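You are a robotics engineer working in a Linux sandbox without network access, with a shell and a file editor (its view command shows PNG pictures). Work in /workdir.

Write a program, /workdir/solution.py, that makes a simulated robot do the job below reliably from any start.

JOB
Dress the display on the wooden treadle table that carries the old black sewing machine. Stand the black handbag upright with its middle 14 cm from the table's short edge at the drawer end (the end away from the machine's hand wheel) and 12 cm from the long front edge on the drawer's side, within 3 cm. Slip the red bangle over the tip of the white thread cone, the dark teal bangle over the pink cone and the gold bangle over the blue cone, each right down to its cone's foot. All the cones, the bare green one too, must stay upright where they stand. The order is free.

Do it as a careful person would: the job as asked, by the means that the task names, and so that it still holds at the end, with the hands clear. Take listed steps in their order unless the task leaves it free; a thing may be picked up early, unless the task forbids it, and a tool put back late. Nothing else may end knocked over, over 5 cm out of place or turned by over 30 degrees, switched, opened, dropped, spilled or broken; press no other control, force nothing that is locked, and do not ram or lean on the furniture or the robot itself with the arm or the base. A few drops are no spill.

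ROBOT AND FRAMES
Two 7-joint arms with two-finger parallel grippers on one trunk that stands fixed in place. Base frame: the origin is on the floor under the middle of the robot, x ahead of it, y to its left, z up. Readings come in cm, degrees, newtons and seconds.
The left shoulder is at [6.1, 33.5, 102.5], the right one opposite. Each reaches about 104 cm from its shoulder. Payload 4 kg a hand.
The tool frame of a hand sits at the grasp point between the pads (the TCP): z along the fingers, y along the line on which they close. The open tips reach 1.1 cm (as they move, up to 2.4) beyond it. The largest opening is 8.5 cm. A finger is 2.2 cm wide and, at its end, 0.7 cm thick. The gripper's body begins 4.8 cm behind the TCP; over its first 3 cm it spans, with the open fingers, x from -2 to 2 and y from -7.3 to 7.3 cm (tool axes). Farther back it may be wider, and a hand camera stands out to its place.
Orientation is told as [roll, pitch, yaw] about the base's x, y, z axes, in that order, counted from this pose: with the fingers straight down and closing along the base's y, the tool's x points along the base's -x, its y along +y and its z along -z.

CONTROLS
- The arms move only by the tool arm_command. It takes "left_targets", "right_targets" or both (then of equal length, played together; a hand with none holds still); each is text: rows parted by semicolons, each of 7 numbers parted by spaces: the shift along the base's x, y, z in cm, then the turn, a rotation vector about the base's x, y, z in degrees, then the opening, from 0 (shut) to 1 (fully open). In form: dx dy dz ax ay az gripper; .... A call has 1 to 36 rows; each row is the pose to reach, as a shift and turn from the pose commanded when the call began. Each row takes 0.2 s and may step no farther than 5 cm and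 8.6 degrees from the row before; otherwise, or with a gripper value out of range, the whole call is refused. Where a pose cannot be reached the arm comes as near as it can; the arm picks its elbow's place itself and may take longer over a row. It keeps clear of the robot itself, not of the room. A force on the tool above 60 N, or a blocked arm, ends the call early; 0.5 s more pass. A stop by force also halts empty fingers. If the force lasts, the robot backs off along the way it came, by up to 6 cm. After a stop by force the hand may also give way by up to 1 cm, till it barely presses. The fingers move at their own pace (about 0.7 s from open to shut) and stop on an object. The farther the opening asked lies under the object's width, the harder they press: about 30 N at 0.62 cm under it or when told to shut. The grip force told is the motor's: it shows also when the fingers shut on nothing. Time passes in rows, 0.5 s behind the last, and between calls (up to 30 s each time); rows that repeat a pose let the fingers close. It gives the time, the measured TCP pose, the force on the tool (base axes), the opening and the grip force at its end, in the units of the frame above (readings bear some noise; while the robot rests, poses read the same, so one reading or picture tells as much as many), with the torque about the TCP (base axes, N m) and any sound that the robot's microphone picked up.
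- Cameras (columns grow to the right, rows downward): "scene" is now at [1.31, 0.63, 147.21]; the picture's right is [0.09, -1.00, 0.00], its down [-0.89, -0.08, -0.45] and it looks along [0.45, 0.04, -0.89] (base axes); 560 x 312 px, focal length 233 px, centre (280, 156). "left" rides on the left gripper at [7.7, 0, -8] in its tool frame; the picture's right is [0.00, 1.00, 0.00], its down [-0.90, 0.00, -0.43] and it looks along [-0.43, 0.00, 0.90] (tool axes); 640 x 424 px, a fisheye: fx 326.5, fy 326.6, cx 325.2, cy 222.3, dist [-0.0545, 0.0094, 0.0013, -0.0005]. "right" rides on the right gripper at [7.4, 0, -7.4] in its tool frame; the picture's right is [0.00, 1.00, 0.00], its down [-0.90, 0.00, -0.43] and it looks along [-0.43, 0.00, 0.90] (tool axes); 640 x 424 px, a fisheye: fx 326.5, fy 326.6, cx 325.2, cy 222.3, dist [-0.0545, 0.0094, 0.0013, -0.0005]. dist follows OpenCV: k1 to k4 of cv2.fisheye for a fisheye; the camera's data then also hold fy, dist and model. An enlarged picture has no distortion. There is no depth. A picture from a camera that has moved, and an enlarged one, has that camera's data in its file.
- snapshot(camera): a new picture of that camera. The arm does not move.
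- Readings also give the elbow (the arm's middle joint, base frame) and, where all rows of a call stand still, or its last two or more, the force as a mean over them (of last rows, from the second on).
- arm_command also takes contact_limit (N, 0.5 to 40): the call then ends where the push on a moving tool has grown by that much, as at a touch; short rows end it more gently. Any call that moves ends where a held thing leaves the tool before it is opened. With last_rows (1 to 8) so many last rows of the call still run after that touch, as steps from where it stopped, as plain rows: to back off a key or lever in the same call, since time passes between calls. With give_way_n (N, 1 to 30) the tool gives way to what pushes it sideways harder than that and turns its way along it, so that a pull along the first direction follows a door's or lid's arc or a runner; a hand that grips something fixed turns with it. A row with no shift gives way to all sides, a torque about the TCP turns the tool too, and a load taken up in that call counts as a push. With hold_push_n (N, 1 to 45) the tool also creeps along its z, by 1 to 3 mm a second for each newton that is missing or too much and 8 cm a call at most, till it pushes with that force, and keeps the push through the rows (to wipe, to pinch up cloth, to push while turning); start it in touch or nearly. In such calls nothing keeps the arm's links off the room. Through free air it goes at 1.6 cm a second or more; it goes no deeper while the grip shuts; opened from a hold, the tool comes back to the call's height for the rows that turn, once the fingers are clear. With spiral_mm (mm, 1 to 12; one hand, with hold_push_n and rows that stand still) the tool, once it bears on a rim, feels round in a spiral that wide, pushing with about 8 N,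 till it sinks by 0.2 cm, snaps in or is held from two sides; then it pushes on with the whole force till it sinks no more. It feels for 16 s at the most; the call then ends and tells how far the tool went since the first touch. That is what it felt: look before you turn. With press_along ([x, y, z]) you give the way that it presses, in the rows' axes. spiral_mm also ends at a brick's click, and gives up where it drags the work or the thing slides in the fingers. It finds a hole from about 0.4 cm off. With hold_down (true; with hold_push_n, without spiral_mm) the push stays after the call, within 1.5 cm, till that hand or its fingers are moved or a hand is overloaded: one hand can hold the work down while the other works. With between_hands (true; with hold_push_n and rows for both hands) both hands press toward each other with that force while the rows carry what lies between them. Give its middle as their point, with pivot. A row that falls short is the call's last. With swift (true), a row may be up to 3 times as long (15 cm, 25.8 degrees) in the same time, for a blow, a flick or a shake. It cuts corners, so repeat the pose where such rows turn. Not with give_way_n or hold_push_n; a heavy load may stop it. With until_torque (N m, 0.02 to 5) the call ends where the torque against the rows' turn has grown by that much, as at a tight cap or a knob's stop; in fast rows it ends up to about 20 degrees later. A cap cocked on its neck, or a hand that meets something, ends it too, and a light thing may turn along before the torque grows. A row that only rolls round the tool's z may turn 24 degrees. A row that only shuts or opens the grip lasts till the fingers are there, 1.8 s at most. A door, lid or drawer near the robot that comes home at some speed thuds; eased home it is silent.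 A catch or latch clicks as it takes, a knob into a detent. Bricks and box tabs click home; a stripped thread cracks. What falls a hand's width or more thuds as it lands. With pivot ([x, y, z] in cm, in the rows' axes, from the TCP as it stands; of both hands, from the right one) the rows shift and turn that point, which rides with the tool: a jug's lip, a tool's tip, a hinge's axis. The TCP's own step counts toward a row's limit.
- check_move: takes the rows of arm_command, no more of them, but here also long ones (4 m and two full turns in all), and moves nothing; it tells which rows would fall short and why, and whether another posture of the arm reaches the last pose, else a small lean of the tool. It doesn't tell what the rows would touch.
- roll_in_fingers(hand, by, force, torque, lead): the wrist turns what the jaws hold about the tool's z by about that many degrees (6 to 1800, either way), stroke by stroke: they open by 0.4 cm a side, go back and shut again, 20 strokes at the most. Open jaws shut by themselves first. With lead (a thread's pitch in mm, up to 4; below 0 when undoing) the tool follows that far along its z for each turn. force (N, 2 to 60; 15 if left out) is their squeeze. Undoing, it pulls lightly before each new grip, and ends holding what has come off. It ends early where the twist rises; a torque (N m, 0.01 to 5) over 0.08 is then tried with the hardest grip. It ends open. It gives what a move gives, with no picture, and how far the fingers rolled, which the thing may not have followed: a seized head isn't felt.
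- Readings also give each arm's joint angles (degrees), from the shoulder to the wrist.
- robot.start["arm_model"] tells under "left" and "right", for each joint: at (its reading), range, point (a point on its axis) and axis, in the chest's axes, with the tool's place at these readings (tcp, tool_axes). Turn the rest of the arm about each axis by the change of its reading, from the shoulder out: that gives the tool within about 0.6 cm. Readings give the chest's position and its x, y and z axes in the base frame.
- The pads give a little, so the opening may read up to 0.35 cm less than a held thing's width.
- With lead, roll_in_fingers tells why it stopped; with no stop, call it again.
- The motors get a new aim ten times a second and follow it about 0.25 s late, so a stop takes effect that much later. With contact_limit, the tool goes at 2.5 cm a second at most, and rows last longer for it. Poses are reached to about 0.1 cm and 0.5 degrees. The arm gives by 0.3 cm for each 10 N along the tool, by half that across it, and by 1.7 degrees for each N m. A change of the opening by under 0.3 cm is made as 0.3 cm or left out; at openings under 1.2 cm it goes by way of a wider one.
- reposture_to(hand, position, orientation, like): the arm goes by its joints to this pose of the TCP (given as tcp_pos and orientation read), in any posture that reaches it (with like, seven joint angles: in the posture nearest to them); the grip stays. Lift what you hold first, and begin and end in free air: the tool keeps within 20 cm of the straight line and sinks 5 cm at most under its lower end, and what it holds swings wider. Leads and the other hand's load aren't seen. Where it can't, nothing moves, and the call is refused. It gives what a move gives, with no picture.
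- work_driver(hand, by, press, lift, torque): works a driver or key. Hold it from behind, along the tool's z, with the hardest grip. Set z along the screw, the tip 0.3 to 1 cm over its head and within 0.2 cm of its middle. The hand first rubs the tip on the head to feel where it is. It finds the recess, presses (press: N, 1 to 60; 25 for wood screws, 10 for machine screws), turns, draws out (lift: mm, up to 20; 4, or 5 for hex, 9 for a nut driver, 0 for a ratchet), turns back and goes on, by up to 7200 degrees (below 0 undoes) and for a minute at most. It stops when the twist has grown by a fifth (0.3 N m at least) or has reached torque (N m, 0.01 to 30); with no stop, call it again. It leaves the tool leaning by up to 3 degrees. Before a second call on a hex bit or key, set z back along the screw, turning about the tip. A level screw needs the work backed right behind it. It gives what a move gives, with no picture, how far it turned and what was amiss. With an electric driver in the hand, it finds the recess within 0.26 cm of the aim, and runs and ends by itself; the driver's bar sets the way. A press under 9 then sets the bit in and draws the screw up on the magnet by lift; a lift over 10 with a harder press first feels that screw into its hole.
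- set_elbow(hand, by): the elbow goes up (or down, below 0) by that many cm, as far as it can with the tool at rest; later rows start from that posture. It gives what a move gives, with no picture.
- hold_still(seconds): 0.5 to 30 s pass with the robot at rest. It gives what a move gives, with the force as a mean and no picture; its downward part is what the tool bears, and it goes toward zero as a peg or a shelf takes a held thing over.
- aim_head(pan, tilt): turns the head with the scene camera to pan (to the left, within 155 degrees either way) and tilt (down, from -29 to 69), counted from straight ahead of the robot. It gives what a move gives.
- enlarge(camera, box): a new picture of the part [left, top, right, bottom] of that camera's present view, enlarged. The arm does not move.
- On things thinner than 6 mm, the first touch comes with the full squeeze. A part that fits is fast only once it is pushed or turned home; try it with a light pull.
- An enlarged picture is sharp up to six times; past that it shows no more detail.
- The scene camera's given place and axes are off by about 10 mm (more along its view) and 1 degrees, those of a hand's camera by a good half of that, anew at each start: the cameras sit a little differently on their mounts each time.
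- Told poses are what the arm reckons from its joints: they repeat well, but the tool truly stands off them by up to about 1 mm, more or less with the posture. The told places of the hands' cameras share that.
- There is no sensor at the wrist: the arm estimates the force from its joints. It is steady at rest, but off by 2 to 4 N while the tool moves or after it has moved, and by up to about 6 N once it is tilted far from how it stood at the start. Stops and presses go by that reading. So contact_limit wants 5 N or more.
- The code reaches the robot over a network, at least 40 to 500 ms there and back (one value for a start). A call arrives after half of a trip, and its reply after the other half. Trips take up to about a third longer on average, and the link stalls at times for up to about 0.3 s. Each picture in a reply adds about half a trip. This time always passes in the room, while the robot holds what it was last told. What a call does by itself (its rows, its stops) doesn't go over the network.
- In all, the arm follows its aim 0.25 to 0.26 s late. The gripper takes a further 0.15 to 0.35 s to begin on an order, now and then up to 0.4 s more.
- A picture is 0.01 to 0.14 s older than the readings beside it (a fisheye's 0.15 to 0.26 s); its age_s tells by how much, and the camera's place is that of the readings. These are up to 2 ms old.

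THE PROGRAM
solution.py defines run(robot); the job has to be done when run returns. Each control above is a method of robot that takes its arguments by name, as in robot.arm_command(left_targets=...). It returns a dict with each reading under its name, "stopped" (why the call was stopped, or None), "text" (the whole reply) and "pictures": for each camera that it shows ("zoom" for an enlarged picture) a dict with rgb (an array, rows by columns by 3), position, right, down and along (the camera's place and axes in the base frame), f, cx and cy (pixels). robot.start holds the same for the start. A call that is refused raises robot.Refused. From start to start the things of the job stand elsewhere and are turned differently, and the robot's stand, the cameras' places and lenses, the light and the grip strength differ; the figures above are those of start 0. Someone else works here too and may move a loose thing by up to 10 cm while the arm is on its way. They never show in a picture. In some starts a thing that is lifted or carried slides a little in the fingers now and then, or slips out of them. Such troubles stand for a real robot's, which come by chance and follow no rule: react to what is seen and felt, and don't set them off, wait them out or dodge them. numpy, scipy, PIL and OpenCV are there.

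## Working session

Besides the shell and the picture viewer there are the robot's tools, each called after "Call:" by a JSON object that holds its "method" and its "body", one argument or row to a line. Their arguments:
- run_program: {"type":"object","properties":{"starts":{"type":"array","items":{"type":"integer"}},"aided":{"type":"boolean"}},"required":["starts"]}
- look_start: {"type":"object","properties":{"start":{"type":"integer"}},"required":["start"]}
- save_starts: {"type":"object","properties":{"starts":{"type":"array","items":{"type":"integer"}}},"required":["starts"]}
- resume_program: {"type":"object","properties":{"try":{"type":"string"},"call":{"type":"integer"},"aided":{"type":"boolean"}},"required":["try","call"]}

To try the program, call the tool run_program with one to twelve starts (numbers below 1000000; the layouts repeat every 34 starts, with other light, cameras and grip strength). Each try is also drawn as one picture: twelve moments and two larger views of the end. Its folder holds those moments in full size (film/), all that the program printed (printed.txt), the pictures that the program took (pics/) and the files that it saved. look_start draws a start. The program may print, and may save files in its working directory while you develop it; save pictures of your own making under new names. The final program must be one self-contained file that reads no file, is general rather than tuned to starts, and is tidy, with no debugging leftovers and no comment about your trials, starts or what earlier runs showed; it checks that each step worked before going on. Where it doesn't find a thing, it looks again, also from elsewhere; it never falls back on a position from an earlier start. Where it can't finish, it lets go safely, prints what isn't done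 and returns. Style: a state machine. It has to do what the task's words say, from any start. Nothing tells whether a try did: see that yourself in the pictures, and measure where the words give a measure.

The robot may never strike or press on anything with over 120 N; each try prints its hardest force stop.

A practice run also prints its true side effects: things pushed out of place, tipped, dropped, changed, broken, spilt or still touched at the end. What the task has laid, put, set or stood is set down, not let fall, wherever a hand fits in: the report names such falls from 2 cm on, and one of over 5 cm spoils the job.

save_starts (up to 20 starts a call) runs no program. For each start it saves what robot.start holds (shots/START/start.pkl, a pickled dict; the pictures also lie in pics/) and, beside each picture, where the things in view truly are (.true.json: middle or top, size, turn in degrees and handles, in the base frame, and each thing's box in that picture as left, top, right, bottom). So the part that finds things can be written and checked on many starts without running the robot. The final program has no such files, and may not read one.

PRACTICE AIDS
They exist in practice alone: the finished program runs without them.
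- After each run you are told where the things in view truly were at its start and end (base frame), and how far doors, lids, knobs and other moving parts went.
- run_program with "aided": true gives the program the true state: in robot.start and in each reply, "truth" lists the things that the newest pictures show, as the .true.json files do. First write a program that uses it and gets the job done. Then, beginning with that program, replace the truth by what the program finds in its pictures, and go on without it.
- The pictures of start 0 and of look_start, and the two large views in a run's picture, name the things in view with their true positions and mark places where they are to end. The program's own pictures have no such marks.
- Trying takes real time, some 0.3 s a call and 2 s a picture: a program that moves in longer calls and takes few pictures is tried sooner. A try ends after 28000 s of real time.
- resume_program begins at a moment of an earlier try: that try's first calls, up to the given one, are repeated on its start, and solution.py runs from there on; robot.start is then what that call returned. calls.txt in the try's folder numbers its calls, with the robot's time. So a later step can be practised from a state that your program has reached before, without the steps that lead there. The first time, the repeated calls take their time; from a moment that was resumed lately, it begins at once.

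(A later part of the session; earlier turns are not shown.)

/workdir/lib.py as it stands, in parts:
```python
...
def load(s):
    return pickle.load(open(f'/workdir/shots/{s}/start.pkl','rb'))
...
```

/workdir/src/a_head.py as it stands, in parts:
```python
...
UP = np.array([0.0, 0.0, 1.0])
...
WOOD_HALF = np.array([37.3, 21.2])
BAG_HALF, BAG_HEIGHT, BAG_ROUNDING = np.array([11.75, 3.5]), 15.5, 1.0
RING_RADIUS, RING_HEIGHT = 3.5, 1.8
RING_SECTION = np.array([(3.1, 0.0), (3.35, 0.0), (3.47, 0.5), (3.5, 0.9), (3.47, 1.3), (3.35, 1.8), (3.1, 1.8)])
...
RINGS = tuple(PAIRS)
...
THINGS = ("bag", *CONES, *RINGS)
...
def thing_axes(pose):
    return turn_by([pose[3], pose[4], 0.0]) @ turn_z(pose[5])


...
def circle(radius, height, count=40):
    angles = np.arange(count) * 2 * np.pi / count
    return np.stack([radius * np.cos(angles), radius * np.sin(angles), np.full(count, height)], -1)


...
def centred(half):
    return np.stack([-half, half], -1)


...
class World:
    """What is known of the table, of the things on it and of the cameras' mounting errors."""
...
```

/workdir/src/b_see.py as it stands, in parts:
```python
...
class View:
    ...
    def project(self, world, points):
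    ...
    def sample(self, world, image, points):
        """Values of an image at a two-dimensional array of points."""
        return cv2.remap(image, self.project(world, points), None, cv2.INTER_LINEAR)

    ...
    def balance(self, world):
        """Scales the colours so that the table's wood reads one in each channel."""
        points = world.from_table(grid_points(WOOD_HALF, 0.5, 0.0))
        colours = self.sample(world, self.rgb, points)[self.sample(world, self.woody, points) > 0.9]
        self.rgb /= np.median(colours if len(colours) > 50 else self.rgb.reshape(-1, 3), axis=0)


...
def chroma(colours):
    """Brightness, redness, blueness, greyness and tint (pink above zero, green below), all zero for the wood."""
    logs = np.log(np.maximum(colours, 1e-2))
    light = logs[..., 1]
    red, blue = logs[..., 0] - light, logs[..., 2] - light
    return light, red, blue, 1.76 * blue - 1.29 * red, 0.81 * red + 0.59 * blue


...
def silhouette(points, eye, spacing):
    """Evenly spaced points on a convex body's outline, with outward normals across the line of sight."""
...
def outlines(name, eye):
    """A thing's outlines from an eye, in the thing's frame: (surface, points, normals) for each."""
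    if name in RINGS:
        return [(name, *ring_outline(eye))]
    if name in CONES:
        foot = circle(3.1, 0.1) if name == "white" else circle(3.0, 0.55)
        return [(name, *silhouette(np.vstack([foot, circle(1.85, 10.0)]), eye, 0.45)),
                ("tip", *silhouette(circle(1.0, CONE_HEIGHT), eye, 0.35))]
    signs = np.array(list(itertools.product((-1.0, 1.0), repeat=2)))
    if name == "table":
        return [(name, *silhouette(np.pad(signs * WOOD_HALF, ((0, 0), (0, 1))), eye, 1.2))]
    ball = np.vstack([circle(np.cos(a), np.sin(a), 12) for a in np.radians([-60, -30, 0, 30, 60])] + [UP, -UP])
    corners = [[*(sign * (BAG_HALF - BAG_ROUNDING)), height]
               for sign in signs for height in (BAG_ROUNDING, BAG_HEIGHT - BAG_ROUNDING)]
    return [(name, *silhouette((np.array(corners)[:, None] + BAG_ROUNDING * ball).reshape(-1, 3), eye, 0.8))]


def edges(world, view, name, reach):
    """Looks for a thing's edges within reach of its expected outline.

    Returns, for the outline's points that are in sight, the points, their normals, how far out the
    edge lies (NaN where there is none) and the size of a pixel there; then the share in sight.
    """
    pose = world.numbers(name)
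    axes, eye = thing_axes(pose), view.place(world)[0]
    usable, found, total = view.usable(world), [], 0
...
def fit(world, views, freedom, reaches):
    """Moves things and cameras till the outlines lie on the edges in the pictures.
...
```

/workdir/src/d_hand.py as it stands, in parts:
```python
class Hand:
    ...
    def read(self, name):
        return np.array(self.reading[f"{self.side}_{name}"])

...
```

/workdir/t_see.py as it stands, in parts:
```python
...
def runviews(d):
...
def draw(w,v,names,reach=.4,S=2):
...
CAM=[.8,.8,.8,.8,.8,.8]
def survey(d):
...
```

```bash
cd /workdir && cat src/c_plan.py src/d_hand.py src/dev_truth.py
```

```text
def box_points(x, y, z, step=0.6):
    axes = [np.linspace(a, b, int(np.ceil((b - a) / step)) + 1) for a, b in (x, y, z)]
    grid = np.stack(np.meshgrid(*axes, indexing="ij"), -1)
    shell = np.ones(grid.shape[:3], bool)
    shell[1:-1, 1:-1, 1:-1] = False
    return grid[shell]


def gripper_points(opening):
    """Points on the hand's surface, in the tool frame."""
    inner = opening / 2
    finger = np.vstack([box_points((-1.1, 1.1), (inner, inner + 0.7), (-2.3, 1.5), 0.4),
                        box_points((-1.1, 1.1), (inner + 0.7, inner + 1.4), (-2.5, 0.9), 0.4),
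                        box_points((-1.4, 1.4), (inner, 7.3), (-4.8, -2.5))])
    return np.vstack([finger, finger * [1, -1, 1],
                      box_points((-1.6, 1.6), (-7.3, 7.3), (-9.5, -4.8)),
                      box_points((-3.7, 3.7), (-3.7, 3.7), (-31.0, -9.5), 1.5),
                      box_points((-5.3, -2.7), (-2.5, 2.5), (-12.3, -7.6), 1.0),
                      box_points((6.3, 9.8), (-1.7, 1.7), (-11.5, -7.7), 1.0),
                      box_points((3.7, 8.1), (-4.8, 4.8), (-17.7, -13.0), 1.5)])


def box_distance(offsets, half):
    excess = np.abs(offsets) - half
    return np.linalg.norm(np.maximum(excess, 0), axis=-1) + np.minimum(excess.max(-1), 0)


def prism_distance(sideways, above):
    return np.where((sideways > 0) & (above > 0), np.hypot(sideways, above), np.maximum(sideways, above))


def clearance(world, points, skip=()):
    """The least distance from points (base frame) to the machine and the things on the table."""
    local = world.to_table(points)
    height = local[:, 2]
    gaps = [prism_distance(box_distance(local[:, :2] - [(x0 + x1) / 2, (y0 + y1) / 2],
                                        [(x1 - x0) / 2, (y1 - y0) / 2]), height - top)
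            for x0, x1, y0, y1, top in MACHINE]
    for name, pose in world.things.items():
        if name in skip:
            continue
        offsets = points - pose[:3]
        radial = np.hypot(offsets[:, 0], offsets[:, 1])
        if name in CONES:
            radius = np.interp(offsets[:, 2], [0.5, 10.0, CONE_HEIGHT], [CONE_RADIUS, 1.8, 1.0])
            gaps.append(prism_distance(radial - radius, offsets[:, 2] - CONE_HEIGHT))
        elif name in RINGS:
            gaps.append(prism_distance(np.abs(radial - 3.25) - 0.25, offsets[:, 2] - RING_HEIGHT))
        else:
            sideways = box_distance((offsets @ turn_z(pose[5]))[:, :2], BAG_HALF)
            gaps.append(prism_distance(sideways, offsets[:, 2] - BAG_HEIGHT))
    return min(gap.min() for gap in gaps)


def ring_yaws(world, corner, opening, skip, prefer):
    """Hand turns for a tilted grip with the pads' low corner at a point: (yaw, clearance), best first."""
    hand = gripper_points(opening)
    facing = world.table[3] - 90.0
    options = []
    for yaw in facing + np.arange(-80.0, 81.0, 5.0):
        axes = tool_axes(yaw, RING_TILT)
        tcp = corner - axes @ PAD_CORNER
        reach = np.linalg.norm(tcp - WRIST_BACK * axes[:, 2] - SHOULDER["right"])
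        if not 25.5 < reach < 71.0:
            continue
        gap = clearance(world, tcp + hand @ axes.T, skip)
        merit = min(gap, 1.0) + 0.3 * min(gap, 2.0) + 0.1 * min(reach, 29.0) - 0.004 * abs(yaw - prefer)
        options.append((merit, yaw, gap))
    return [option[1:] for option in sorted(options, reverse=True)]


def plan_bag_route(world):
    """Poses (x, y, turn in the table's frame) that take the bag, carried low, round the things to its goal."""
    start = np.append(world.to_table(world.things["bag"][:3])[:2], world.things["bag"][5] - world.table[3])
    xs = BAG_GOAL[0] + np.arange(-3.75, max(start[0] - BAG_GOAL[0], 20.0) + 6.0, 0.75)
    ys = BAG_GOAL[1] + np.arange(-10.5, max(start[1] - BAG_GOAL[1], 4.0) + 3.0, 0.75)
    turns = start[2] + np.arange(-105.0, 106.0, 5.0)
    x, y, turn = np.meshgrid(xs, ys, turns, indexing="ij")
    c, s = np.cos(np.radians(turn)), np.sin(np.radians(turn))

    gap = np.full(x.shape, 9.0)
    for name, pose in world.things.items():
        if name != "bag":
            px, py = world.to_table(pose[:3])[:2]
            offsets = np.stack([c * (px - x) + s * (py - y), c * (py - y) - s * (px - x)], -1)
            gap = np.minimum(gap, box_distance(offsets, BAG_HALF) - (RING_RADIUS if name in RINGS else CONE_RADIUS))
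    x0, x1, y0, y1, _ = MACHINE[0]
    off_table = np.zeros(x.shape)
    for u, v in itertools.product(np.linspace(-1, 1, 13) * BAG_HALF[0], (-BAG_HALF[1], BAG_HALF[1])):
        edge = np.stack([x + c * u - s * v, y + s * u + c * v], -1)
        gap = np.minimum(gap, box_distance(edge - [(x0 + x1) / 2, (y0 + y1) / 2], [(x1 - x0) / 2, (y1 - y0) / 2]))
        off_table = np.maximum(off_table, box_distance(edge, TABLE_HALF))
    toll = 1 + 3 * np.maximum(2.5 - gap, 0) ** 2 + 300 * np.maximum(0.6 - gap, 0) + 0.2 * off_table

    index = np.arange(x.size).reshape(x.shape)
    sources, targets, costs = [], [], []
    for step in itertools.product((-1, 0, 1), repeat=3):
        if step > (0, 0, 0):
            here = tuple(slice(max(-k, 0), n - max(k, 0)) for k, n in zip(step, x.shape))
            there = tuple(slice(max(k, 0), n - max(-k, 0)) for k, n in zip(step, x.shape))
            sources.append(index[here].ravel())
            targets.append(index[there].ravel())
            costs.append((0.375 * np.linalg.norm(step) * (toll[here] + toll[there])).ravel())
    graph = sparse.csr_matrix((np.concatenate(costs), (np.concatenate(sources), np.concatenate(targets))),
                              shape=(x.size, x.size))
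    first = int(np.argmin((x - start[0]) ** 2 + (y - start[1]) ** 2 + (turn - start[2]) ** 2))
    travel, previous = dijkstra(graph, directed=False, indices=first, return_predecessors=True)

    miss = np.hypot(x - BAG_GOAL[0], y - BAG_GOAL[1])
    ending = 12 * miss ** 2 + 40 * np.maximum(2.0 - gap, 0) ** 2 + 8 * off_table + np.where(miss > 2.0, np.inf, 0)
    chain = [int(np.argmin(travel + ending.ravel()))]
    while chain[-1] != first:
        chain.append(previous[chain[-1]])
    chain = chain[::-1]
    route = np.stack([x, y, turn], -1).reshape(-1, 3)[chain]
    route = np.vstack([[start] * 2, route[1:], [route[-1]] * 2])
    return ndimage.uniform_filter1d(route, 3, axis=0, mode="nearest"), gap.ravel()[chain].min()


class Hand:
    """One arm, moved in terms of the TCP's position, a turn about the vertical and a lean."""

    def __init__(self, robot, side):
        self.robot, self.side = robot, side
        self.reading = robot.start
        self.yaw, self.tilt = robot.start[side + "_orientation"][2], 0.0
        self.grip = 1.0

    def read(self, name):
        return np.array(self.reading[f"{self.side}_{name}"])

    @property
    def position(self):
        return self.read("tcp_pos")

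    @property
    def axes(self):
        return Rotation.from_euler("xyz", self.read("orientation"), degrees=True).as_matrix() @ tool_axes(0, 0)

    def rows(self, poses):
        position, axes = self.position, self.axes
        lines = []
        for pose in poses:
            turn = Rotation.from_matrix(tool_axes(*pose[3:]) @ axes.T).as_rotvec(degrees=True)
            lines.append(" ".join(f"{value:.3f}" for value in (*(pose[:3] - position), *turn, self.grip)))
        return {self.side + "_targets": ";".join(lines)}

    def play(self, poses, **options):
        """Runs through poses (x, y, z, yaw, tilt), one a row. Returns why it stopped, or None."""
        for begin in range(0, len(poses), 20):
            part = poses[begin:begin + 20 if len(poses) - begin > 23 else None]
            self.reading = self.robot.arm_command(**self.rows(part), **options)
            if self.reading["stopped"]:
                nearest = min(part, key=lambda pose: np.linalg.norm(pose[:3] - self.position)
                              + 10 * np.linalg.norm(tool_axes(*pose[3:]) - self.axes))
                self.yaw, self.tilt = nearest[3:]
                return self.reading["stopped"]
            self.yaw, self.tilt = part[-1][3:]
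            if len(poses) - begin <= 23:
                break
        return None

    def move(self, position=None, yaw=None, tilt=None, step=3.5, rest=2, **options):
        start = np.array([*self.position, self.yaw, self.tilt])
        end = np.array([*(start[:3] if position is None else position),
                        self.yaw if yaw is None else yaw, self.tilt if tilt is None else tilt])
        change = end - start
        count = int(max(1, np.ceil(np.linalg.norm(change[:3]) / step),
                        np.ceil(np.linalg.norm(change[3:]) / min(7.0, 3.0 * step))))
        shares = np.append(np.arange(1, count + 1) / count, np.ones(rest))
        return self.play(start + shares[:, None] * change, **options)

    def set_opening(self, width):
        self.grip = min(width / FULL_OPENING, 1.0)
        self.move(rest=5)


import json
from scipy.optimize import linear_sum_assignment
class World:
    def __init__(self): self.table=None; self.things={}
    def to_table(self,p): return (np.asarray(p)-self.table[:3])@turn_z(self.table[3])
    def from_table(self,p): return np.asarray(p,float)@turn_z(self.table[3]).T+self.table[:3]
def tpose(t):
    return np.array([*t['centre'][:2],t['centre'][2]-t['size'][2]/2,t['tilt'],0,t['yaw']])
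LOG=[]
def update(world,truth,tag):
    for kind,names in (('quilted handbag',['bag']),('bangle',RINGS),('thread cone',CONES)):
        ts=[tpose(t) for t in truth if t['name']==kind]
        if not ts: continue
        C=np.array([[np.linalg.norm(world.things[n][:3]-t[:3])**.5 for t in ts] for n in names])
        for i,j in zip(*linear_sum_assignment(C)):
            if C[i,j]**2>.25 or abs(ts[j][3]-world.things[names[i]][3])>2: print('   ',tag,names[i],'now',world.to_table(ts[j][:3]).round(1),'tilt',ts[j][3],'yaw',ts[j][5],'was',world.to_table(world.things[names[i]][:3]).round(1))
            world.things[names[i]]=ts[j]
def run(robot):
    w=World(); L=Hand(robot,'left'); R=Hand(robot,'right')
    T=robot.start['truth']
    def snap(h,tag):
        cam=h if isinstance(h,str) else h.side
        r=robot.snapshot(camera=cam); update(w,r['truth'],tag)
        LOG.append(dict(tag=tag,cam=cam,table=w.table.tolist(),things={k:v.tolist() for k,v in w.things.items()},position=r['pictures'][cam]['position'].tolist(),
            **({} if isinstance(h,str) else dict(tcp=h.position.tolist(),axes=h.axes.tolist(),width=float(h.read('gripper_width'))))))
        json.dump(LOG,open('log.json','w'))
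        if not isinstance(h,str): print(tag,h.reading['time'],w.to_table(h.position).round(1),round(h.yaw),h.read('joint angles').round().astype(int),h.read('gripper_width'),h.read('wrist_force')[2])
    def go(h,*a,**k):
        s=h.move(*a,**k)
        if s and 'contact_limit' not in k: print('STOP',s)
        if a and a[0] is not None and not s and np.linalg.norm(h.position-a[0])>.4: print('SHORT',h.position-a[0],h.read('joint angles'))
        for key in h.reading:
            if key not in robot.start and 'allow' not in key and 'mean' not in key and 'stopped in' not in key: print('   KEY',key,h.reading[key])
        return s
    wheel=None
    tb=[t for t in T if t['name']=='treadle table top']
    if not tb:
        go(L,L.position+[-5,15,8]); T=robot.snapshot(camera='scene')['truth']+T; tb=[t for t in T if t['name']=='treadle table top']; T=robot.start['truth']
    w.table=np.array([*tb[0]['top'],tb[0]['yaw']])
    lx=lambda p:w.to_table(p[:3])[0]
    for n,p in zip(RINGS,sorted([tpose(t) for t in T if t['name']=='bangle'],key=lx)): w.things[n]=p
    for n,p in zip(('green','white','pink','blue'),sorted([tpose(t) for t in T if t['name']=='thread cone'],key=lx)): w.things[n]=p
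    w.things['bag']=tpose([t for t in T if t['name']=='quilted handbag'][0])
    Y=w.table[3]
    go(L,w.from_table([-30,-14,42]),Y+90,10); snap(L,'survey')
    for p,yaw,tilt in (([22,-8,30],90,10),([18,-10,28],0,0),([20,-18,24],-90,30)):
        go(R,w.from_table(p),Y+yaw,tilt); snap(R,'survey')
    go(R,w.from_table([42,-18,32]))
    for p,yaw,tilt in (([-14,-6,34],90,5),([-18,-9,34],180,10),([-14,-16,34],250,15)):
        go(L,w.from_table(p),Y+yaw,tilt); snap(L,'survey')
    for attempt in range(4):
        b=w.things['bag']; yaw=Y+180+wrap(b[5]-Y,180)
        go(L,b[:3]+24*UP,yaw,0); snap(L,'bag above')
        if np.linalg.norm(w.things['bag'][:3]-b[:3])>.3: continue
        go(L,b[:3]+17.5*UP,rest=2); snap(L,'bag near')
        if np.linalg.norm(w.things['bag'][:3]-b[:3])>.3: go(L,b[:3]+24*UP); continue
        w.things['bag'][5]=yaw
        route,gap=plan_bag_route(w); print('route',route[-1].round(1),len(route),round(gap,1))
        go(L,b[:3]+13.7*UP,step=.5,contact_limit=8)
        L.set_opening(0)
        go(L,b[:3]+15.2*UP,step=.5); snap(L,'bag lifted')
        poses=np.array([[*w.from_table([x,y,15.2]),Y+t,0] for x,y,t in route])
        s=L.play(np.vstack([poses,poses[-1:]])); print('carry',s); snap(L,'bag carried')
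        go(L,L.position-2.5*UP,step=.3,contact_limit=5)
        L.set_opening(8.5)
        go(L,L.position+16*UP,step=2.5); snap(L,'bag done')
        if np.linalg.norm(w.to_table(w.things['bag'][:3])[:2]-BAG_GOAL)<2.5 or w.things['bag'][3]>10: break
    go(L,w.from_table([-36,-16,42]),Y+130,10)
    for ring,cone in PAIRS.items():
        for attempt in range(4):
            r=w.things[ring].copy()
            if r[2]<70 or np.linalg.norm((r-w.things[cone])[:2])<1: break
            yaw,gap=ring_yaws(w,r[:3]+.25*UP,8.0,[ring],Y-90)[0]; print(ring,'pick',yaw-Y+90,round(gap,1))
            grasp=r[:3]+.25*UP-tool_axes(yaw,RING_TILT)@PAD_CORNER
            R.grip=8/8.5
            go(R,grasp+15*UP,yaw,RING_TILT); snap(R,ring+' above')
            if np.linalg.norm(w.things[ring][:3]-r[:3])>.3: continue
            go(R,grasp+3*UP); snap(R,ring+' near')
            if np.linalg.norm(w.things[ring][:3]-r[:3])>.3: go(R,grasp+15*UP); continue
            go(R,grasp,step=.5,contact_limit=8)
            R.set_opening(0)
            w.things[ring][2]+=13
            s=go(R,grasp+13*UP,step=1.5); snap(R,ring+' lifted')
            if R.read('gripper_width')<6: 
                go(R,grasp+18*UP); snap('scene','lost'); continue
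            c=w.things[cone].copy()
            yaw,gap=ring_yaws(w,c[:3]+2.4*UP,7.8,[ring,cone],Y-90)[0]; print(ring,'place',yaw-Y+90,round(gap,1))
            seat=c[:3]+2.4*UP-tool_axes(yaw,RING_TILT)@PAD_CORNER
            w.things[ring][:2]=c[:2]
            go(R,seat+11*UP,yaw,step=1.5); snap(R,ring+' over')
            if R.read('gripper_width')<6: 
                go(R,R.position+5*UP); snap('scene','lost'); continue
            off=(w.things[cone]-w.things[ring])[:3]*[1,1,0]; seat=R.position+off-(w.things[ring][2]-c[2]-RING_SEAT)*UP
            if np.linalg.norm(off)>.5: go(R,R.position+off,step=1.5); snap(R,ring+' over')
            w.things[ring][2]=c[2]+RING_SEAT+5.5
            go(R,seat+5.5*UP,step=.5,contact_limit=6); snap(R,ring+' half')
            go(R,seat+.8*UP,step=.5,contact_limit=6,rest=0)
            s=go(R,seat-.8*UP,step=.2,contact_limit=5); print('seat',bool(s),(R.position-seat).round(2))
            R.set_opening(7.8); w.things[ring][2]=c[2]+RING_SEAT
            go(R,seat+15*UP,step=2); snap(R,ring+' done')
    go(R,w.from_table([22,-18,26]),Y-90,35); snap(R,'final'); snap('scene','final')
```

```bash
cd /workdir && cat t_see.py lib.py sheet.py t_plan.py
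```

```text
import sys,glob,time,json
import numpy as np
from lib import pic, Image
exec(open('/workdir/src/a_head.py').read()+open('/workdir/src/b_see.py').read())
np.set_printoptions(precision=2,suppress=True,linewidth=170)
class FH:
    def __init__(s,e): s.position=np.array(e['tcp']); s.axes=np.array(e['axes']); s.opening=e['width']
def runviews(d):
    L=json.load(open(d+'/log.json')); F=sorted(f for f in glob.glob(d+'/pics/*.png') if '/000_' not in f)
    out=[]
    for c in('scene','left','right'):
        p=pic(d+'/pics/000_'+c); h=None
        if c!='scene':
            off={'left':[7.7,0,-8],'right':[7.4,0,-7.4]}[c]; A=tool_axes(0,0); h=FH(dict(tcp=p['position']-A@off,axes=A,width=8.5))
        out.append((View(c,p,h),dict(L[0],tag='start',cam=c)))
    return out+[(View(e['cam'],pic(f[:-4]),FH(e) if 'tcp' in e else None),e) for f,e in zip(F,L)]
def draw(w,v,names,reach=.4,S=2):
    im=cv2.resize(v.picture['rgb'],None,fx=S,fy=S,interpolation=cv2.INTER_CUBIC)
    for n in names:
        P,N,s,px,sh=edges(w,v,n,reach)
        if not len(P): continue
        a=(v.project(w,P)+.5)*S; b=(v.project(w,P+N*np.nan_to_num(s)[:,None])+.5)*S
        for p,q,k,x in zip(a,b,s,px):
            cv2.circle(im,tuple(p.astype(int)),1,(255,0,255) if np.isnan(k) else (0,255,0) if abs(k)<.1+1.2*x else (255,255,0),-1)
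            if np.isfinite(k): cv2.line(im,tuple(p.astype(int)),tuple(q.astype(int)),(0,255,255),1)
    return im
CAM=[.8,.8,.8,.8,.8,.8]
def survey(d):
    V=runviews(d); w=World(); t0=time.time(); e0=V[3][1]
    w.table=find_table(w,[v for v,e in V[:3]]); T=np.array([*e0['table'][:3],0,0,e0['table'][3]])
    print(d,'rough',w.table-T,round(time.time()-t0,1))
    for v,e in V: v.balance(w)
    S=[v for v,e in V if e['tag'] in('start','survey') and e['cam']!='scene']
    fit(w,S,dict(table=[3,3,.3,0,0,3],left=CAM,right=CAM),(4,2.5,1.5,.8))
    print('  table',w.table-T,w.errors['left'],w.errors['right'],round(time.time()-t0,1))
    for n in THINGS:
        G=guesses(w,S,n); res=[]
        for g in G:
            w.things[n]=g.copy(); fit(w,S,{n:[2,2,0,0,0,10 if n=='bag' else 0]},(1,.5)); res.append((*agreement(w,S,n),w.things[n].copy()))
        print('   ',n,[(round(a,2),round(s,1),round(float(np.linalg.norm((p-e0['things'][n])[:2])),2)) for a,s,p in res].__repr__().replace('np.float64',''))
        w.things[n]=max(res,key=lambda r:r[0])[2]
    for k in ('left','right'): pass
    fit(w,S,dict(table=[3,3,.3,0,0,3],left=CAM,right=CAM,**{n:[2,2,0,0,0,10 if n=='bag' else 0] for n in THINGS}),(.8,.5,.3,.3))
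    print('  joint',w.table-T,w.errors['left'],w.errors['right'],round(time.time()-t0,1))
    print('   ',' '.join(f'{n}{(w.things[n]-e0["things"][n])[:2]}{agreement(w,S,n)[0]:.2f}' for n in THINGS), wrap(w.things['bag'][5]-e0['things']['bag'][5],180).round(1))
    return w,V,S
if __name__=='__main__':
    for d in sys.argv[1:]: w,V,S=survey(d)
    Image.fromarray(np.vstack([np.hstack([draw(w,v,['table',*THINGS]) for v in S[k:k+2]]) for k in (3,5)])).resize((1700,1126),Image.LANCZOS).save('my/a.png')
import pickle, json, numpy as np
def load(s):
    return pickle.load(open(f'/workdir/shots/{s}/start.pkl','rb'))
def truth(s):
    T={}
    out=[]
    for c in ['scene','left','right']:
        for t in json.load(open(f'/workdir/shots/{s}/pics/000_{c}.true.json'))['things']:
            k=(t['name'],tuple(t.get('centre',t.get('top'))))
            if k not in T: T[k]=t; out.append(t)
    return out
from PIL import Image
import cv2
def pic(path):
    p=json.load(open(path+'.json'))
    for k in ['position','right','down','along','dist']:
        if k in p: p[k]=np.array(p[k])
    p['rgb']=np.array(Image.open(path+'.png').convert('RGB'))
    return p
def rays(p,uv):
    uv=np.atleast_2d(np.array(uv,float))
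    x=(uv[:,0]-p['cx'])/p['f']; y=(uv[:,1]-p['cy'])/p.get('fy',p['f'])
    if p.get('model')=='fisheye':
        td=np.hypot(x,y); t=td.copy(); k=p['dist']
        for _ in range(10): t=td/(1+k[0]*t**2+k[1]*t**4+k[2]*t**6+k[3]*t**8)
        s=np.sin(t)/np.maximum(td,1e-9); d=np.c_[x*s,y*s,np.cos(t)]
    else: d=np.c_[x,y,np.ones(len(x))]
    d=d@np.array([p['right'],p['down'],p['along']])
    return d/np.linalg.norm(d,axis=1,keepdims=True)
def onplane(p,uv,n,c):
    d=rays(p,uv); n=np.array(n,float); t=(np.array(c)-p['position'])@n/(d@n)
    return p['position']+d*t[:,None]
def proj(p,P):
    d=(np.asarray(P,float)-p['position'])@np.array([p['right'],p['down'],p['along']]).T
    r=np.hypot(d[...,0],d[...,1])+1e-9
    if p.get('model')=='fisheye':
        t=np.arctan2(r,d[...,2]); k=p['dist']; s=t*(1+k[0]*t**2+k[1]*t**4+k[2]*t**6+k[3]*t**8)/r
    else: s=1/np.maximum(d[...,2],1e-3)
    return np.stack([p['cx']+p['f']*d[...,0]*s,p['cy']+p.get('fy',p['f'])*d[...,1]*s],-1)
def gridview(p,f,xs,ys,S=10,step=4,gam=.7):
    X,Y=np.meshgrid(np.arange(*xs,1/S),np.arange(ys[1],ys[0],-1/S))
    uv=proj(p,f(X,Y)).astype('f4')
    im=cv2.remap(p['rgb'],uv[...,0],uv[...,1],cv2.INTER_CUBIC); im=(255*(im/255)**gam).astype('u1')
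    o=im.copy()
    for x in range(xs[0],xs[1],step):
        cv2.line(o,((x-xs[0])*S,0),((x-xs[0])*S,im.shape[0]),(0,255,0),1); cv2.putText(im,str(x),((x-xs[0])*S+2,12),0,.4,(255,255,0))
    for y in range(ys[0],ys[1],step):
        cv2.line(o,(0,(ys[1]-y)*S),(im.shape[1],(ys[1]-y)*S),(0,255,0),1); cv2.putText(im,str(y),(2,(ys[1]-y)*S-2),0,.4,(255,255,0))
    return cv2.addWeighted(im,.7,o,.3,0)
import sys,glob
from PIL import Image, ImageDraw
def sheet(files,out,cols=3,w=520):
    ims=[Image.open(f).convert('RGB') for f in files]
    h=max(int(i.height*w/i.width) for i in ims)
    S=Image.new('RGB',(cols*w,h*((len(ims)+cols-1)//cols)))
    for k,(f,i) in enumerate(zip(files,ims)):
        i=i.resize((w,int(i.height*w/i.width)),Image.LANCZOS); ImageDraw.Draw(i).text((4,4),'/'.join(f.split('/')[-3::2]),fill=(255,255,0))
        S.paste(i,((k%cols)*w,(k//cols)*h))
    S.save(out)
if __name__=='__main__':
    sheet(sys.argv[3:],'/workdir/my/a.png',int(sys.argv[1]),int(sys.argv[2]))
import time, sys
from lib import *
exec(open('solution.py').read())
def world_of(s):
    T=truth(s); w=World()
    tb=[t for t in T if t['name']=='treadle table top']
    w.table=np.array([*tb[0]['top'],tb[0]['yaw']]) if tb else np.array({10:[60.5,8.5],12:[60.5,8.5],22:[65.5,13.5],27:[65.5,8.5],31:[65.5,13.5]}[s]+[76,-70])
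    lx=lambda p:w.to_table(p[:3])[0]
    for n,p in zip(RINGS,sorted([tpose(t) for t in T if t['name']=='bangle'],key=lx)): w.things[n]=p
    for n,p in zip(('green','white','pink','blue'),sorted([tpose(t) for t in T if t['name']=='thread cone'],key=lx)): w.things[n]=p
    w.things['bag']=tpose([t for t in T if t['name']=='quilted handbag'][0])
    return w
for s in range(34):
    w=world_of(s); t=time.time(); route,gap=plan_bag_route(w); t=time.time()-t
    out=f'{s} bag {(route[-1]-[*BAG_GOAL,0]).round(1)} n{len(route)} gap {gap:.1f} {t:.1f}s |'
    w.things['bag'][:3]=w.from_table([*route[-1,:2],0]); w.things['bag'][5]=w.table[3]+route[-1,2]
    for r,c in PAIRS.items():
        y,g=ring_yaws(w,w.things[r][:3]+.25*UP,8,[r],-160)[0]; y2,g2=ring_yaws(w,w.things[c][:3]+2.4*UP,7.8,[r,c],-160)[0]
        w.things[r][:3]=w.things[c][:3]+RING_SEAT*UP
        out+=f' {y+160:.0f}:{g:.1f} {y2+160:.0f}:{g2:.1f} |'
    print(out)
```

```bash
cd /workdir && cat > t_bag.py <<'EOF'
from t_see import *
d=sys.argv[1]
w,V,S=survey(d)
ims=[]
for v,e in V:
    if e['cam']=='left' and e['tag'] in ('survey','bag above','bag near','bag done'):
        p=np.array(e['things']['bag']); p[3]=0; w.things['bag']=p
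        im=draw(w,v,['bag'],.8,3); im=(255*(im/255)**.6).astype('u1')
        c=(v.project(w,p[:3]+8*UP)*3).astype(int)
        x0=int(np.clip(c[0]-500,0,im.shape[1]-1000)); y0=int(np.clip(c[1]-400,0,im.shape[0]-800))
        ims.append(im[y0:y0+800,x0:x0+1000]); print(e['tag'])
ims=ims[1:7]
Image.fromarray(np.vstack([np.hstack(ims[k:k+3]) for k in (0,3)])).resize((1950,1040),Image.LANCZOS).save('my/a.png')
EOF
python3 t_bag.py runs/008_start7
```

```text
runs/008_start7 rough [-1.5  0.5  0.   0.   0.  -2. ] 2.0
  table [-0.11 -0.1  -0.14  0.   -0.   -0.28] [-0.38  0.39  0.85 -0.05 -0.26 -0.22] [-0.36  0.83 -0.93  0.09 -0.11 -0.12] 2.6
    bag [((0.76), 7.5, 0.17), ((0.77), 7.4, 0.18), ((0.59), 7.5, 2.76)]
    white [((0.86), 6.5, 0.1), ((0.13), 3.5, 46.82), ((0.04), 4.8, 45.46)]
    pink [((0.91), 7.6, 0.11), ((0.12), 7.9, 3.1), ((0.22), 7.4, 2.8)]
    blue [((0.85), 5.9, 0.15), ((0.11), 6.5, 2.89), ((0.32), 6.3, 2.46)]
    green [((0.84), 6.0, 0.19), ((0.12), 5.8, 2.91), ((0.09), 5.9, 3.22)]
    red [((0.98), 4.9, 0.05), ((0.32), 7.6, 24.07), ((0.08), 7.3, 6.32)]
    teal [((0.98), 7.9, 0.04), ((0.48), 7.6, 13.15), ((0.41), 1.6, 38.45)]
    gold [((0.91), 7.6, 0.1), ((0.77), 3.4, 13.06), ((0.0), 1.0, 67.28)]
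  joint [-0.09 -0.09  0.06  0.   -0.   -0.21] [-0.44  0.19  0.73 -0.29 -0.21 -0.24] [-0.34  0.55 -1.   -0.31 -0.06 -0.19] 16.9
    bag[-0.22 -0.3 ]0.75 white[ 0.05 -0.02]0.88 pink[-0.01 -0.04]0.93 blue[ 0.   -0.07]0.85 green[0.12 0.04]0.84 red[-0.01  0.05]0.99 teal[-0.03  0.03]0.98 gold[-0.09  0.09]0.91 0.1
survey
survey
survey
survey
bag above
bag near
bag done
```

View /workdir/my/a.png

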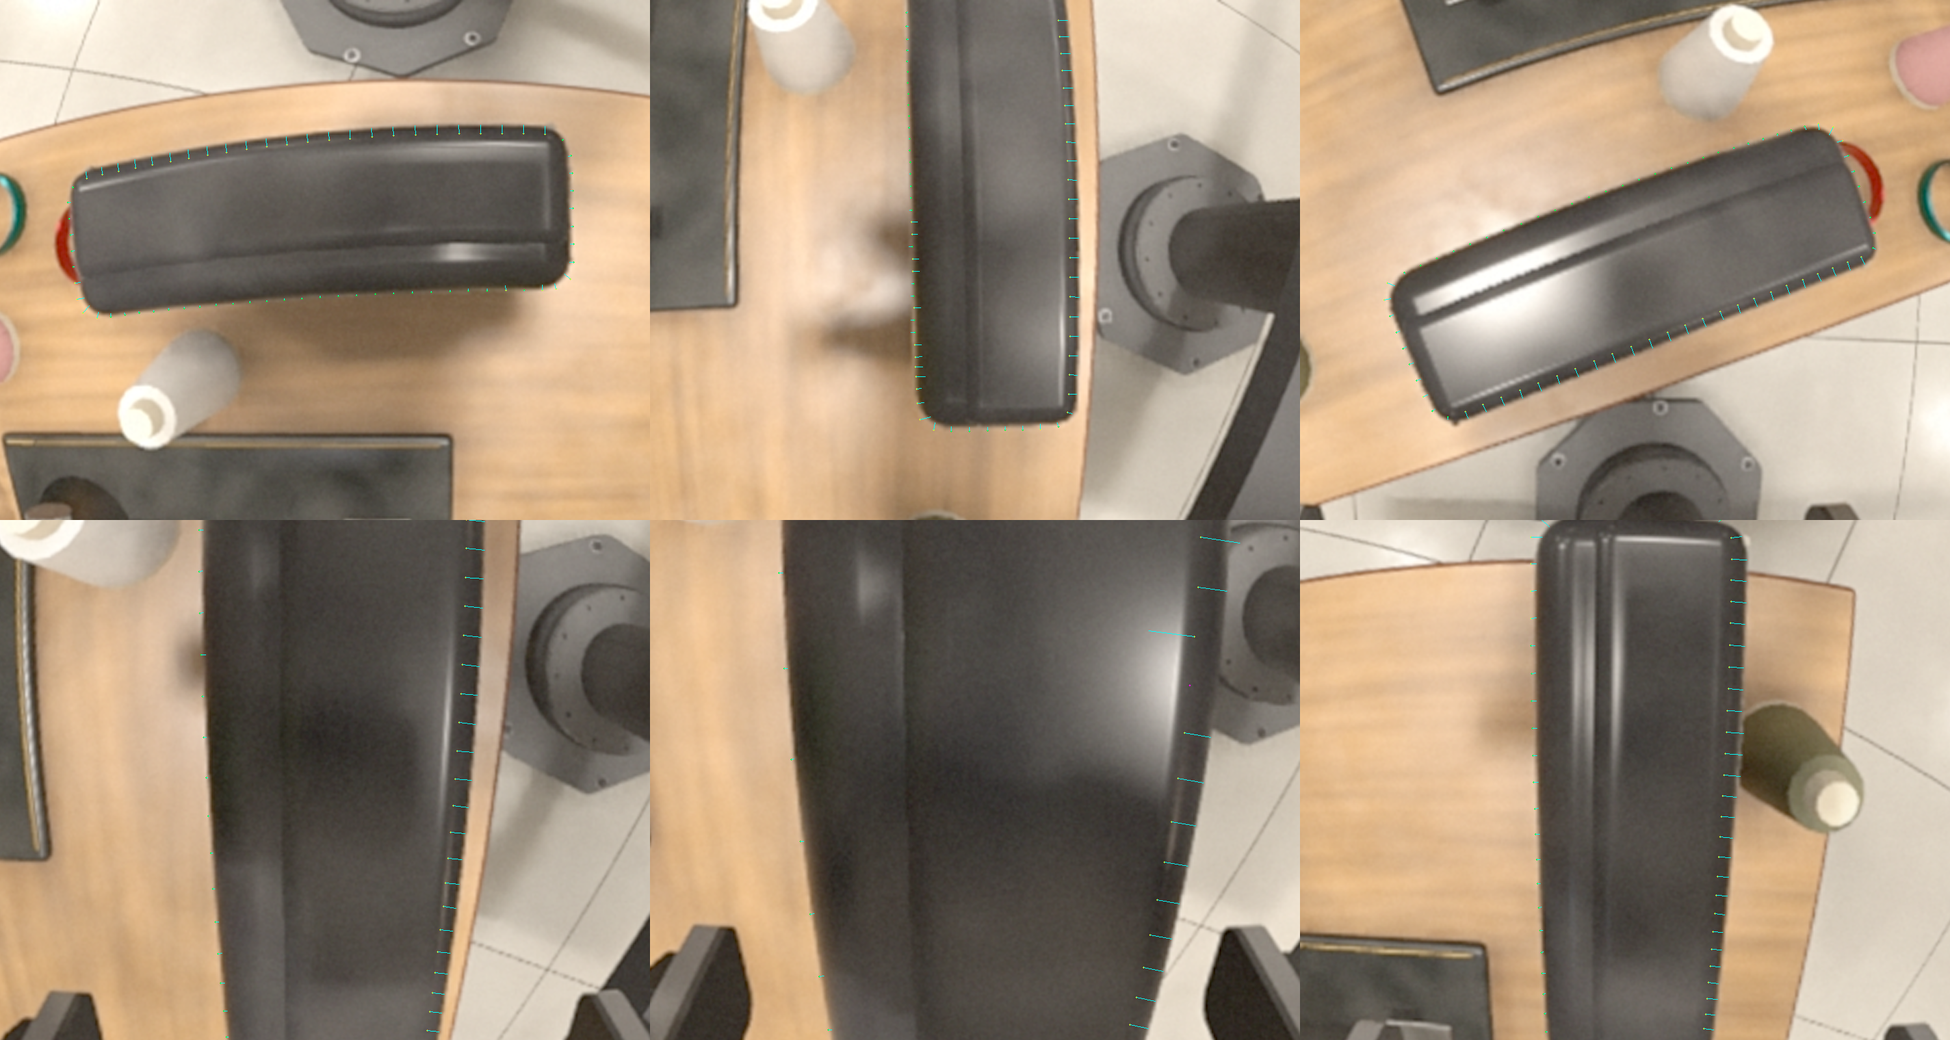

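```bash
cd /workdir && grep -h "bag lifted" runs/008_*/printed.txt; cat > t_bag2.py <<'EOF'
from t_see import *
import pickle
from scipy.optimize import minimize
data=[]
for s in (1,7,9,23,33):
    d=f'runs/008_start{s}'
    V=runviews(d); w=World(); e0=V[3][1]; w.table=np.array([*e0['table'][:3],0,0,e0['table'][3]],float)
    for v,e in V: v.balance(w)
    for n in THINGS: p=np.array(e0['things'][n]); p[3]=0; w.things[n]=p
    S=[v for v,e in V if e['tag'] in('start','survey') and e['cam']!='scene']
    fit(w,S,dict(table=[0]*6,left=CAM,right=CAM,**{n:[0]*6 for n in THINGS[1:]}),(2,1,.8,.5,.3,.3))
    fit(w,[v for v,e in V if e['cam']=='scene' and e['tag']=='start'],dict(table=[0]*6,scene=CAM,**{n:[0]*6 for n in THINGS[1:]}),(3,2,1,.8,.5))
    print(s,w.errors)
    pickle.dump(w.errors,open(f'my/err{s}.pkl','wb'))
    for v,e in V:
        if e['tag'] in('start','survey','bag above','bag done','final') and e['cam']!='scene':
            for n in THINGS: p=np.array(e['things'][n]); p[3]=0; w.things[n]=p
            P,N,sh,px,_=edges(w,v,'bag',.9); ok=np.isfinite(sh)
            if ok.sum()>5:
                A=thing_axes(w.things['bag']); o=w.things['bag'][:3]
                data.append(((P+N*sh[:,None]-o)[ok]@A,N[ok]@A))
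P=np.vstack([d[0] for d in data]); N=np.vstack([d[1] for d in data]); h=(P*N).sum(1)
sg=np.array(list(itertools.product((-1,1),repeat=2)))
def sup(q):
    hx,hy,r,H,fx,fy,f0,f1,fr=q
    C=np.array([[*(s*([hx-r,hy-r])),z] for s in sg for z in (r,H-r)])
    F=np.array([[s*(fx-fr),-(fy-fr),z] for s in (-1,1) for z in (f0+fr,f1-fr)])
    return np.maximum((N@C.T).max(1)+r,(N@F.T).max(1)+fr)
def cost(q): return np.log1p(((sup(q)-h)/.1)**2).mean()
r=minimize(cost,[11.75,3.5,1,15.5,11.6,4,6,15.5,.5],method='Powell'); print(r.x,r.fun,len(h),np.median(np.abs(sup(r.x)-h)))
for fr in (.5,1.):
  r2=minimize(lambda q:cost([*q[:2],fr,*q[2:],fr]),[11.75,3.5,15.5,11.6,4,6,15.5],method='Powell'); print(fr,r2.x,r2.fun)
EOF
python3 t_bag2.py
```

```text
    bag lifted bag now [ -6.8 -13.4   1.5] tilt 0.0 yaw -68.0 was [ -6.7 -13.5  -0. ]
bag lifted 35.1 [ -6.8 -13.4  15.1] 112 [29 31 12 92 -7 58 52] 7.01 -3.5
    bag lifted bag now [ -6.7 -13.3   1.3] tilt 0.0 yaw -69.0 was [ -6.7 -13.3  -0. ]
bag lifted 43.5 [ -6.7 -13.3  15.1] 112 [ 27  28 -16  98   9  55  22] 7.01 -5.3
    bag lifted bag now [ -4.6 -10.6   1.5] tilt 0.0 yaw -68.0 was [ -4.5 -10.7  -0. ]
bag lifted 38.6 [ -4.5 -10.6  15.2] 112 [ -1  35 -39  93  25  61  22] 6.99 -4.7
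    bag lifted bag now [ -8.2 -11.9   1.5] tilt 1.0 yaw -68.0 was [ -8.2 -11.9  -0. ]
bag lifted 37.8 [ -8.2 -11.9  15.2] 112 [  7  27 -20 100  11  55  37] 6.99 -4.8
    bag lifted bag now [ -7.7 -12.5   1.5] tilt 1.0 yaw -68.0 was [ -7.7 -12.5  -0. ]
bag lifted 36.3 [ -7.7 -12.6  15.1] 112 [39 31  8 91 -5 59 39] 7.0 -6.5
1 {'left': array([ 0.23, -0.09, -1.05, -0.43,  0.39, -0.44]), 'right': array([ 0.59,  0.71,  1.15,  0.81,  0.47, -0.11]), 'scene': array([-0.77,  0.55,  0.14, -0.39,  0.44,  0.25])}
7 {'left': array([-0.35,  0.13,  0.77, -0.3 , -0.26, -0.35]), 'right': array([-0.33,  0.43, -0.89, -0.48, -0.04, -0.34]), 'scene': array([ 0.82, -0.23, -1.31, -0.12,  0.51,  0.3 ])}
9 {'left': array([ 0.12,  0.4 , -0.23, -0.24,  0.07, -0.45]), 'right': array([-0.38, -0.08, -0.31, -0.46,  0.8 , -0.11]), 'scene': array([-0.75, -0.83,  0.04, -0.24,  0.05, -0.22])}
23 {'left': array([ 0.79, -0.18, -0.49,  0.02, -0.75,  0.47]), 'right': array([-0.55, -0.53,  0.48, -0.66, -0.35, -0.71]), 'scene': array([-0.67, -0.01, -0.53,  0.1 , -0.79, -0.01])}
33 {'left': array([ 0.02,  0.19, -0.18, -0.33,  0.14,  0.05]), 'right': array([0.74, 0.08, 0.62, 1.18, 0.08, 0.11]), 'scene': array([-0.55, -0.2 ,  0.15, -0.23, -0.87, -0.29])}
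[11.64  3.41  1.81 15.69 11.46  3.95 13.38 15.75  1.18] 1.1363928536424701 3236 0.08921191415543195
0.5 [11.09  3.32 14.92 11.38  3.9  14.48 15.48] 1.2389245697387123
1.0 [11.34  3.37 15.19 11.52  3.95 13.56 15.56] 1.1690336241621102
```

```bash
cd /workdir && python3 - <<'EOF'
import re
s=open('src/b_see.py').read()
old=s[s.index('    signs = np.array(list(itertools.product((-1.0, 1.0), repeat=2)))'):s.index('def edges(')]
new='''    if name == "table":
        corners = np.array(list(itertools.product(*centred(WOOD_HALF), [0.0])))
        return [(name, *silhouette(corners, eye, 1.2))]
    ball = np.vstack([circle(np.cos(a), np.sin(a), 12) for a in np.radians([-60, -30, 0, 30, 60])] + [UP, -UP])
    corners = [[end * x, y, z] + radius * ball for x, y, z, radius in BAG_CORNERS for end in (-1.0, 1.0)]
    return [(name, *silhouette(np.vstack(corners), eye, 0.8))]


'''
s=s.replace(old,new); open('src/b_see.py','w').write(s)
s=open('src/a_head.py').read()
s=s.replace('BAG_HALF, BAG_HEIGHT, BAG_ROUNDING = np.array([11.75, 3.5]), 15.5, 1.0\n','''BAG_HALF, BAG_HEIGHT = np.array([11.75, 3.5]), 15.5
BAG_CORNERS = [(9.85, -1.6, 1.8, 1.8), (9.85, 1.6, 1.8, 1.8), (9.85, 1.6, 13.85, 1.8),  # middle and radius of each
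               (10.3, -2.75, 14.55, 1.2)]  # rounded corner at one end; the last is the flap's
''')
open('src/a_head.py','w').write(s)
EOF
cat > t_id.py <<'EOF'
from t_see import *
import pickle
rows={n:[] for n in RINGS}
for s in (1,7,9,23,33):
    d=f'runs/008_start{s}'
    V=runviews(d); w=World(); e0=V[3][1]; w.table=np.array([*e0['table'][:3],0,0,e0['table'][3]],float)
    w.errors=pickle.load(open(f'my/err{s}.pkl','rb'))
    for v,e in V: v.balance(w)
    for v,e in V:
        if e['cam']=='scene': continue
        for n in THINGS: p=np.array(e['things'][n]); p[3]=0; w.things[n]=p
        for n in RINGS:
            P,N,sh,px,share=edges(w,v,n,.4)
            if share<.3: continue
            c=v.sample(w,v.rgb,(P-N*.25)[None])[0]
            l,r,b,g,t=chroma(c)
            rows[n].append([np.median(l),np.median(r),np.median(b),np.median(t),np.percentile(r,25)])
for n in RINGS:
    a=np.array(rows[n]); print(n,len(a)); print(np.percentile(a,[0,5,50,95,100],axis=0))
EOF
python3 t_id.py
```

```text
red 122
[[-2.22  0.22 -0.22  0.31 -0.01]
 [-1.91  0.45 -0.16  0.42  0.26]
 [-1.38  0.81  0.    0.62  0.6 ]
 [-0.87  1.4   0.32  1.16  1.  ]
 [-0.56  1.63  0.36  1.42  1.13]]
teal 120
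[[-1.62 -1.13 -0.13 -0.81 -2.1 ]
 [-1.32 -0.78 -0.06 -0.52 -1.38]
 [-0.89 -0.37  0.13 -0.24 -0.63]
 [-0.67 -0.17  0.38  0.03 -0.3 ]
 [-0.47 -0.05  0.39  0.16 -0.1 ]]
gold 107
[[-2.3  -0.28 -0.7  -0.27 -0.42]
 [-1.22 -0.11 -0.59 -0.23 -0.18]
 [-0.59  0.09 -0.36 -0.15  0.  ]
 [-0.31  0.2   0.08 -0.06  0.12]
 [-0.16  0.27  0.3   0.01  0.16]]
```

```bash
cd /workdir && cat >> t_id.py <<'EOF'
import matplotlib; matplotlib.use('Agg')
import matplotlib.pyplot as plt
f,ax=plt.subplots(1,2,figsize=(13,6))
for n,c in zip(RINGS,('r','c','y')):
    a=np.array(rows[n]); ax[0].scatter(a[:,1],a[:,2],c=c,s=10); ax[1].scatter(a[:,4],a[:,0],c=c,s=10)
ax[0].grid(); ax[1].grid(); plt.savefig('my/a.png')
EOF
python3 t_id.py 2>&1 | tail -3
```

```text
    import matplotlib; matplotlib.use('Agg')
    ^^^^^^^^^^^^^^^^^
ModuleNotFoundError: No module named 'matplotlib'
```

```bash
cd /workdir && python3 sheet.py 4 480 $(ls runs/008_start9/pics/*.png | sed -n '16,35p') && cp my/a.png my/b.png
```

```text
(no output)
```

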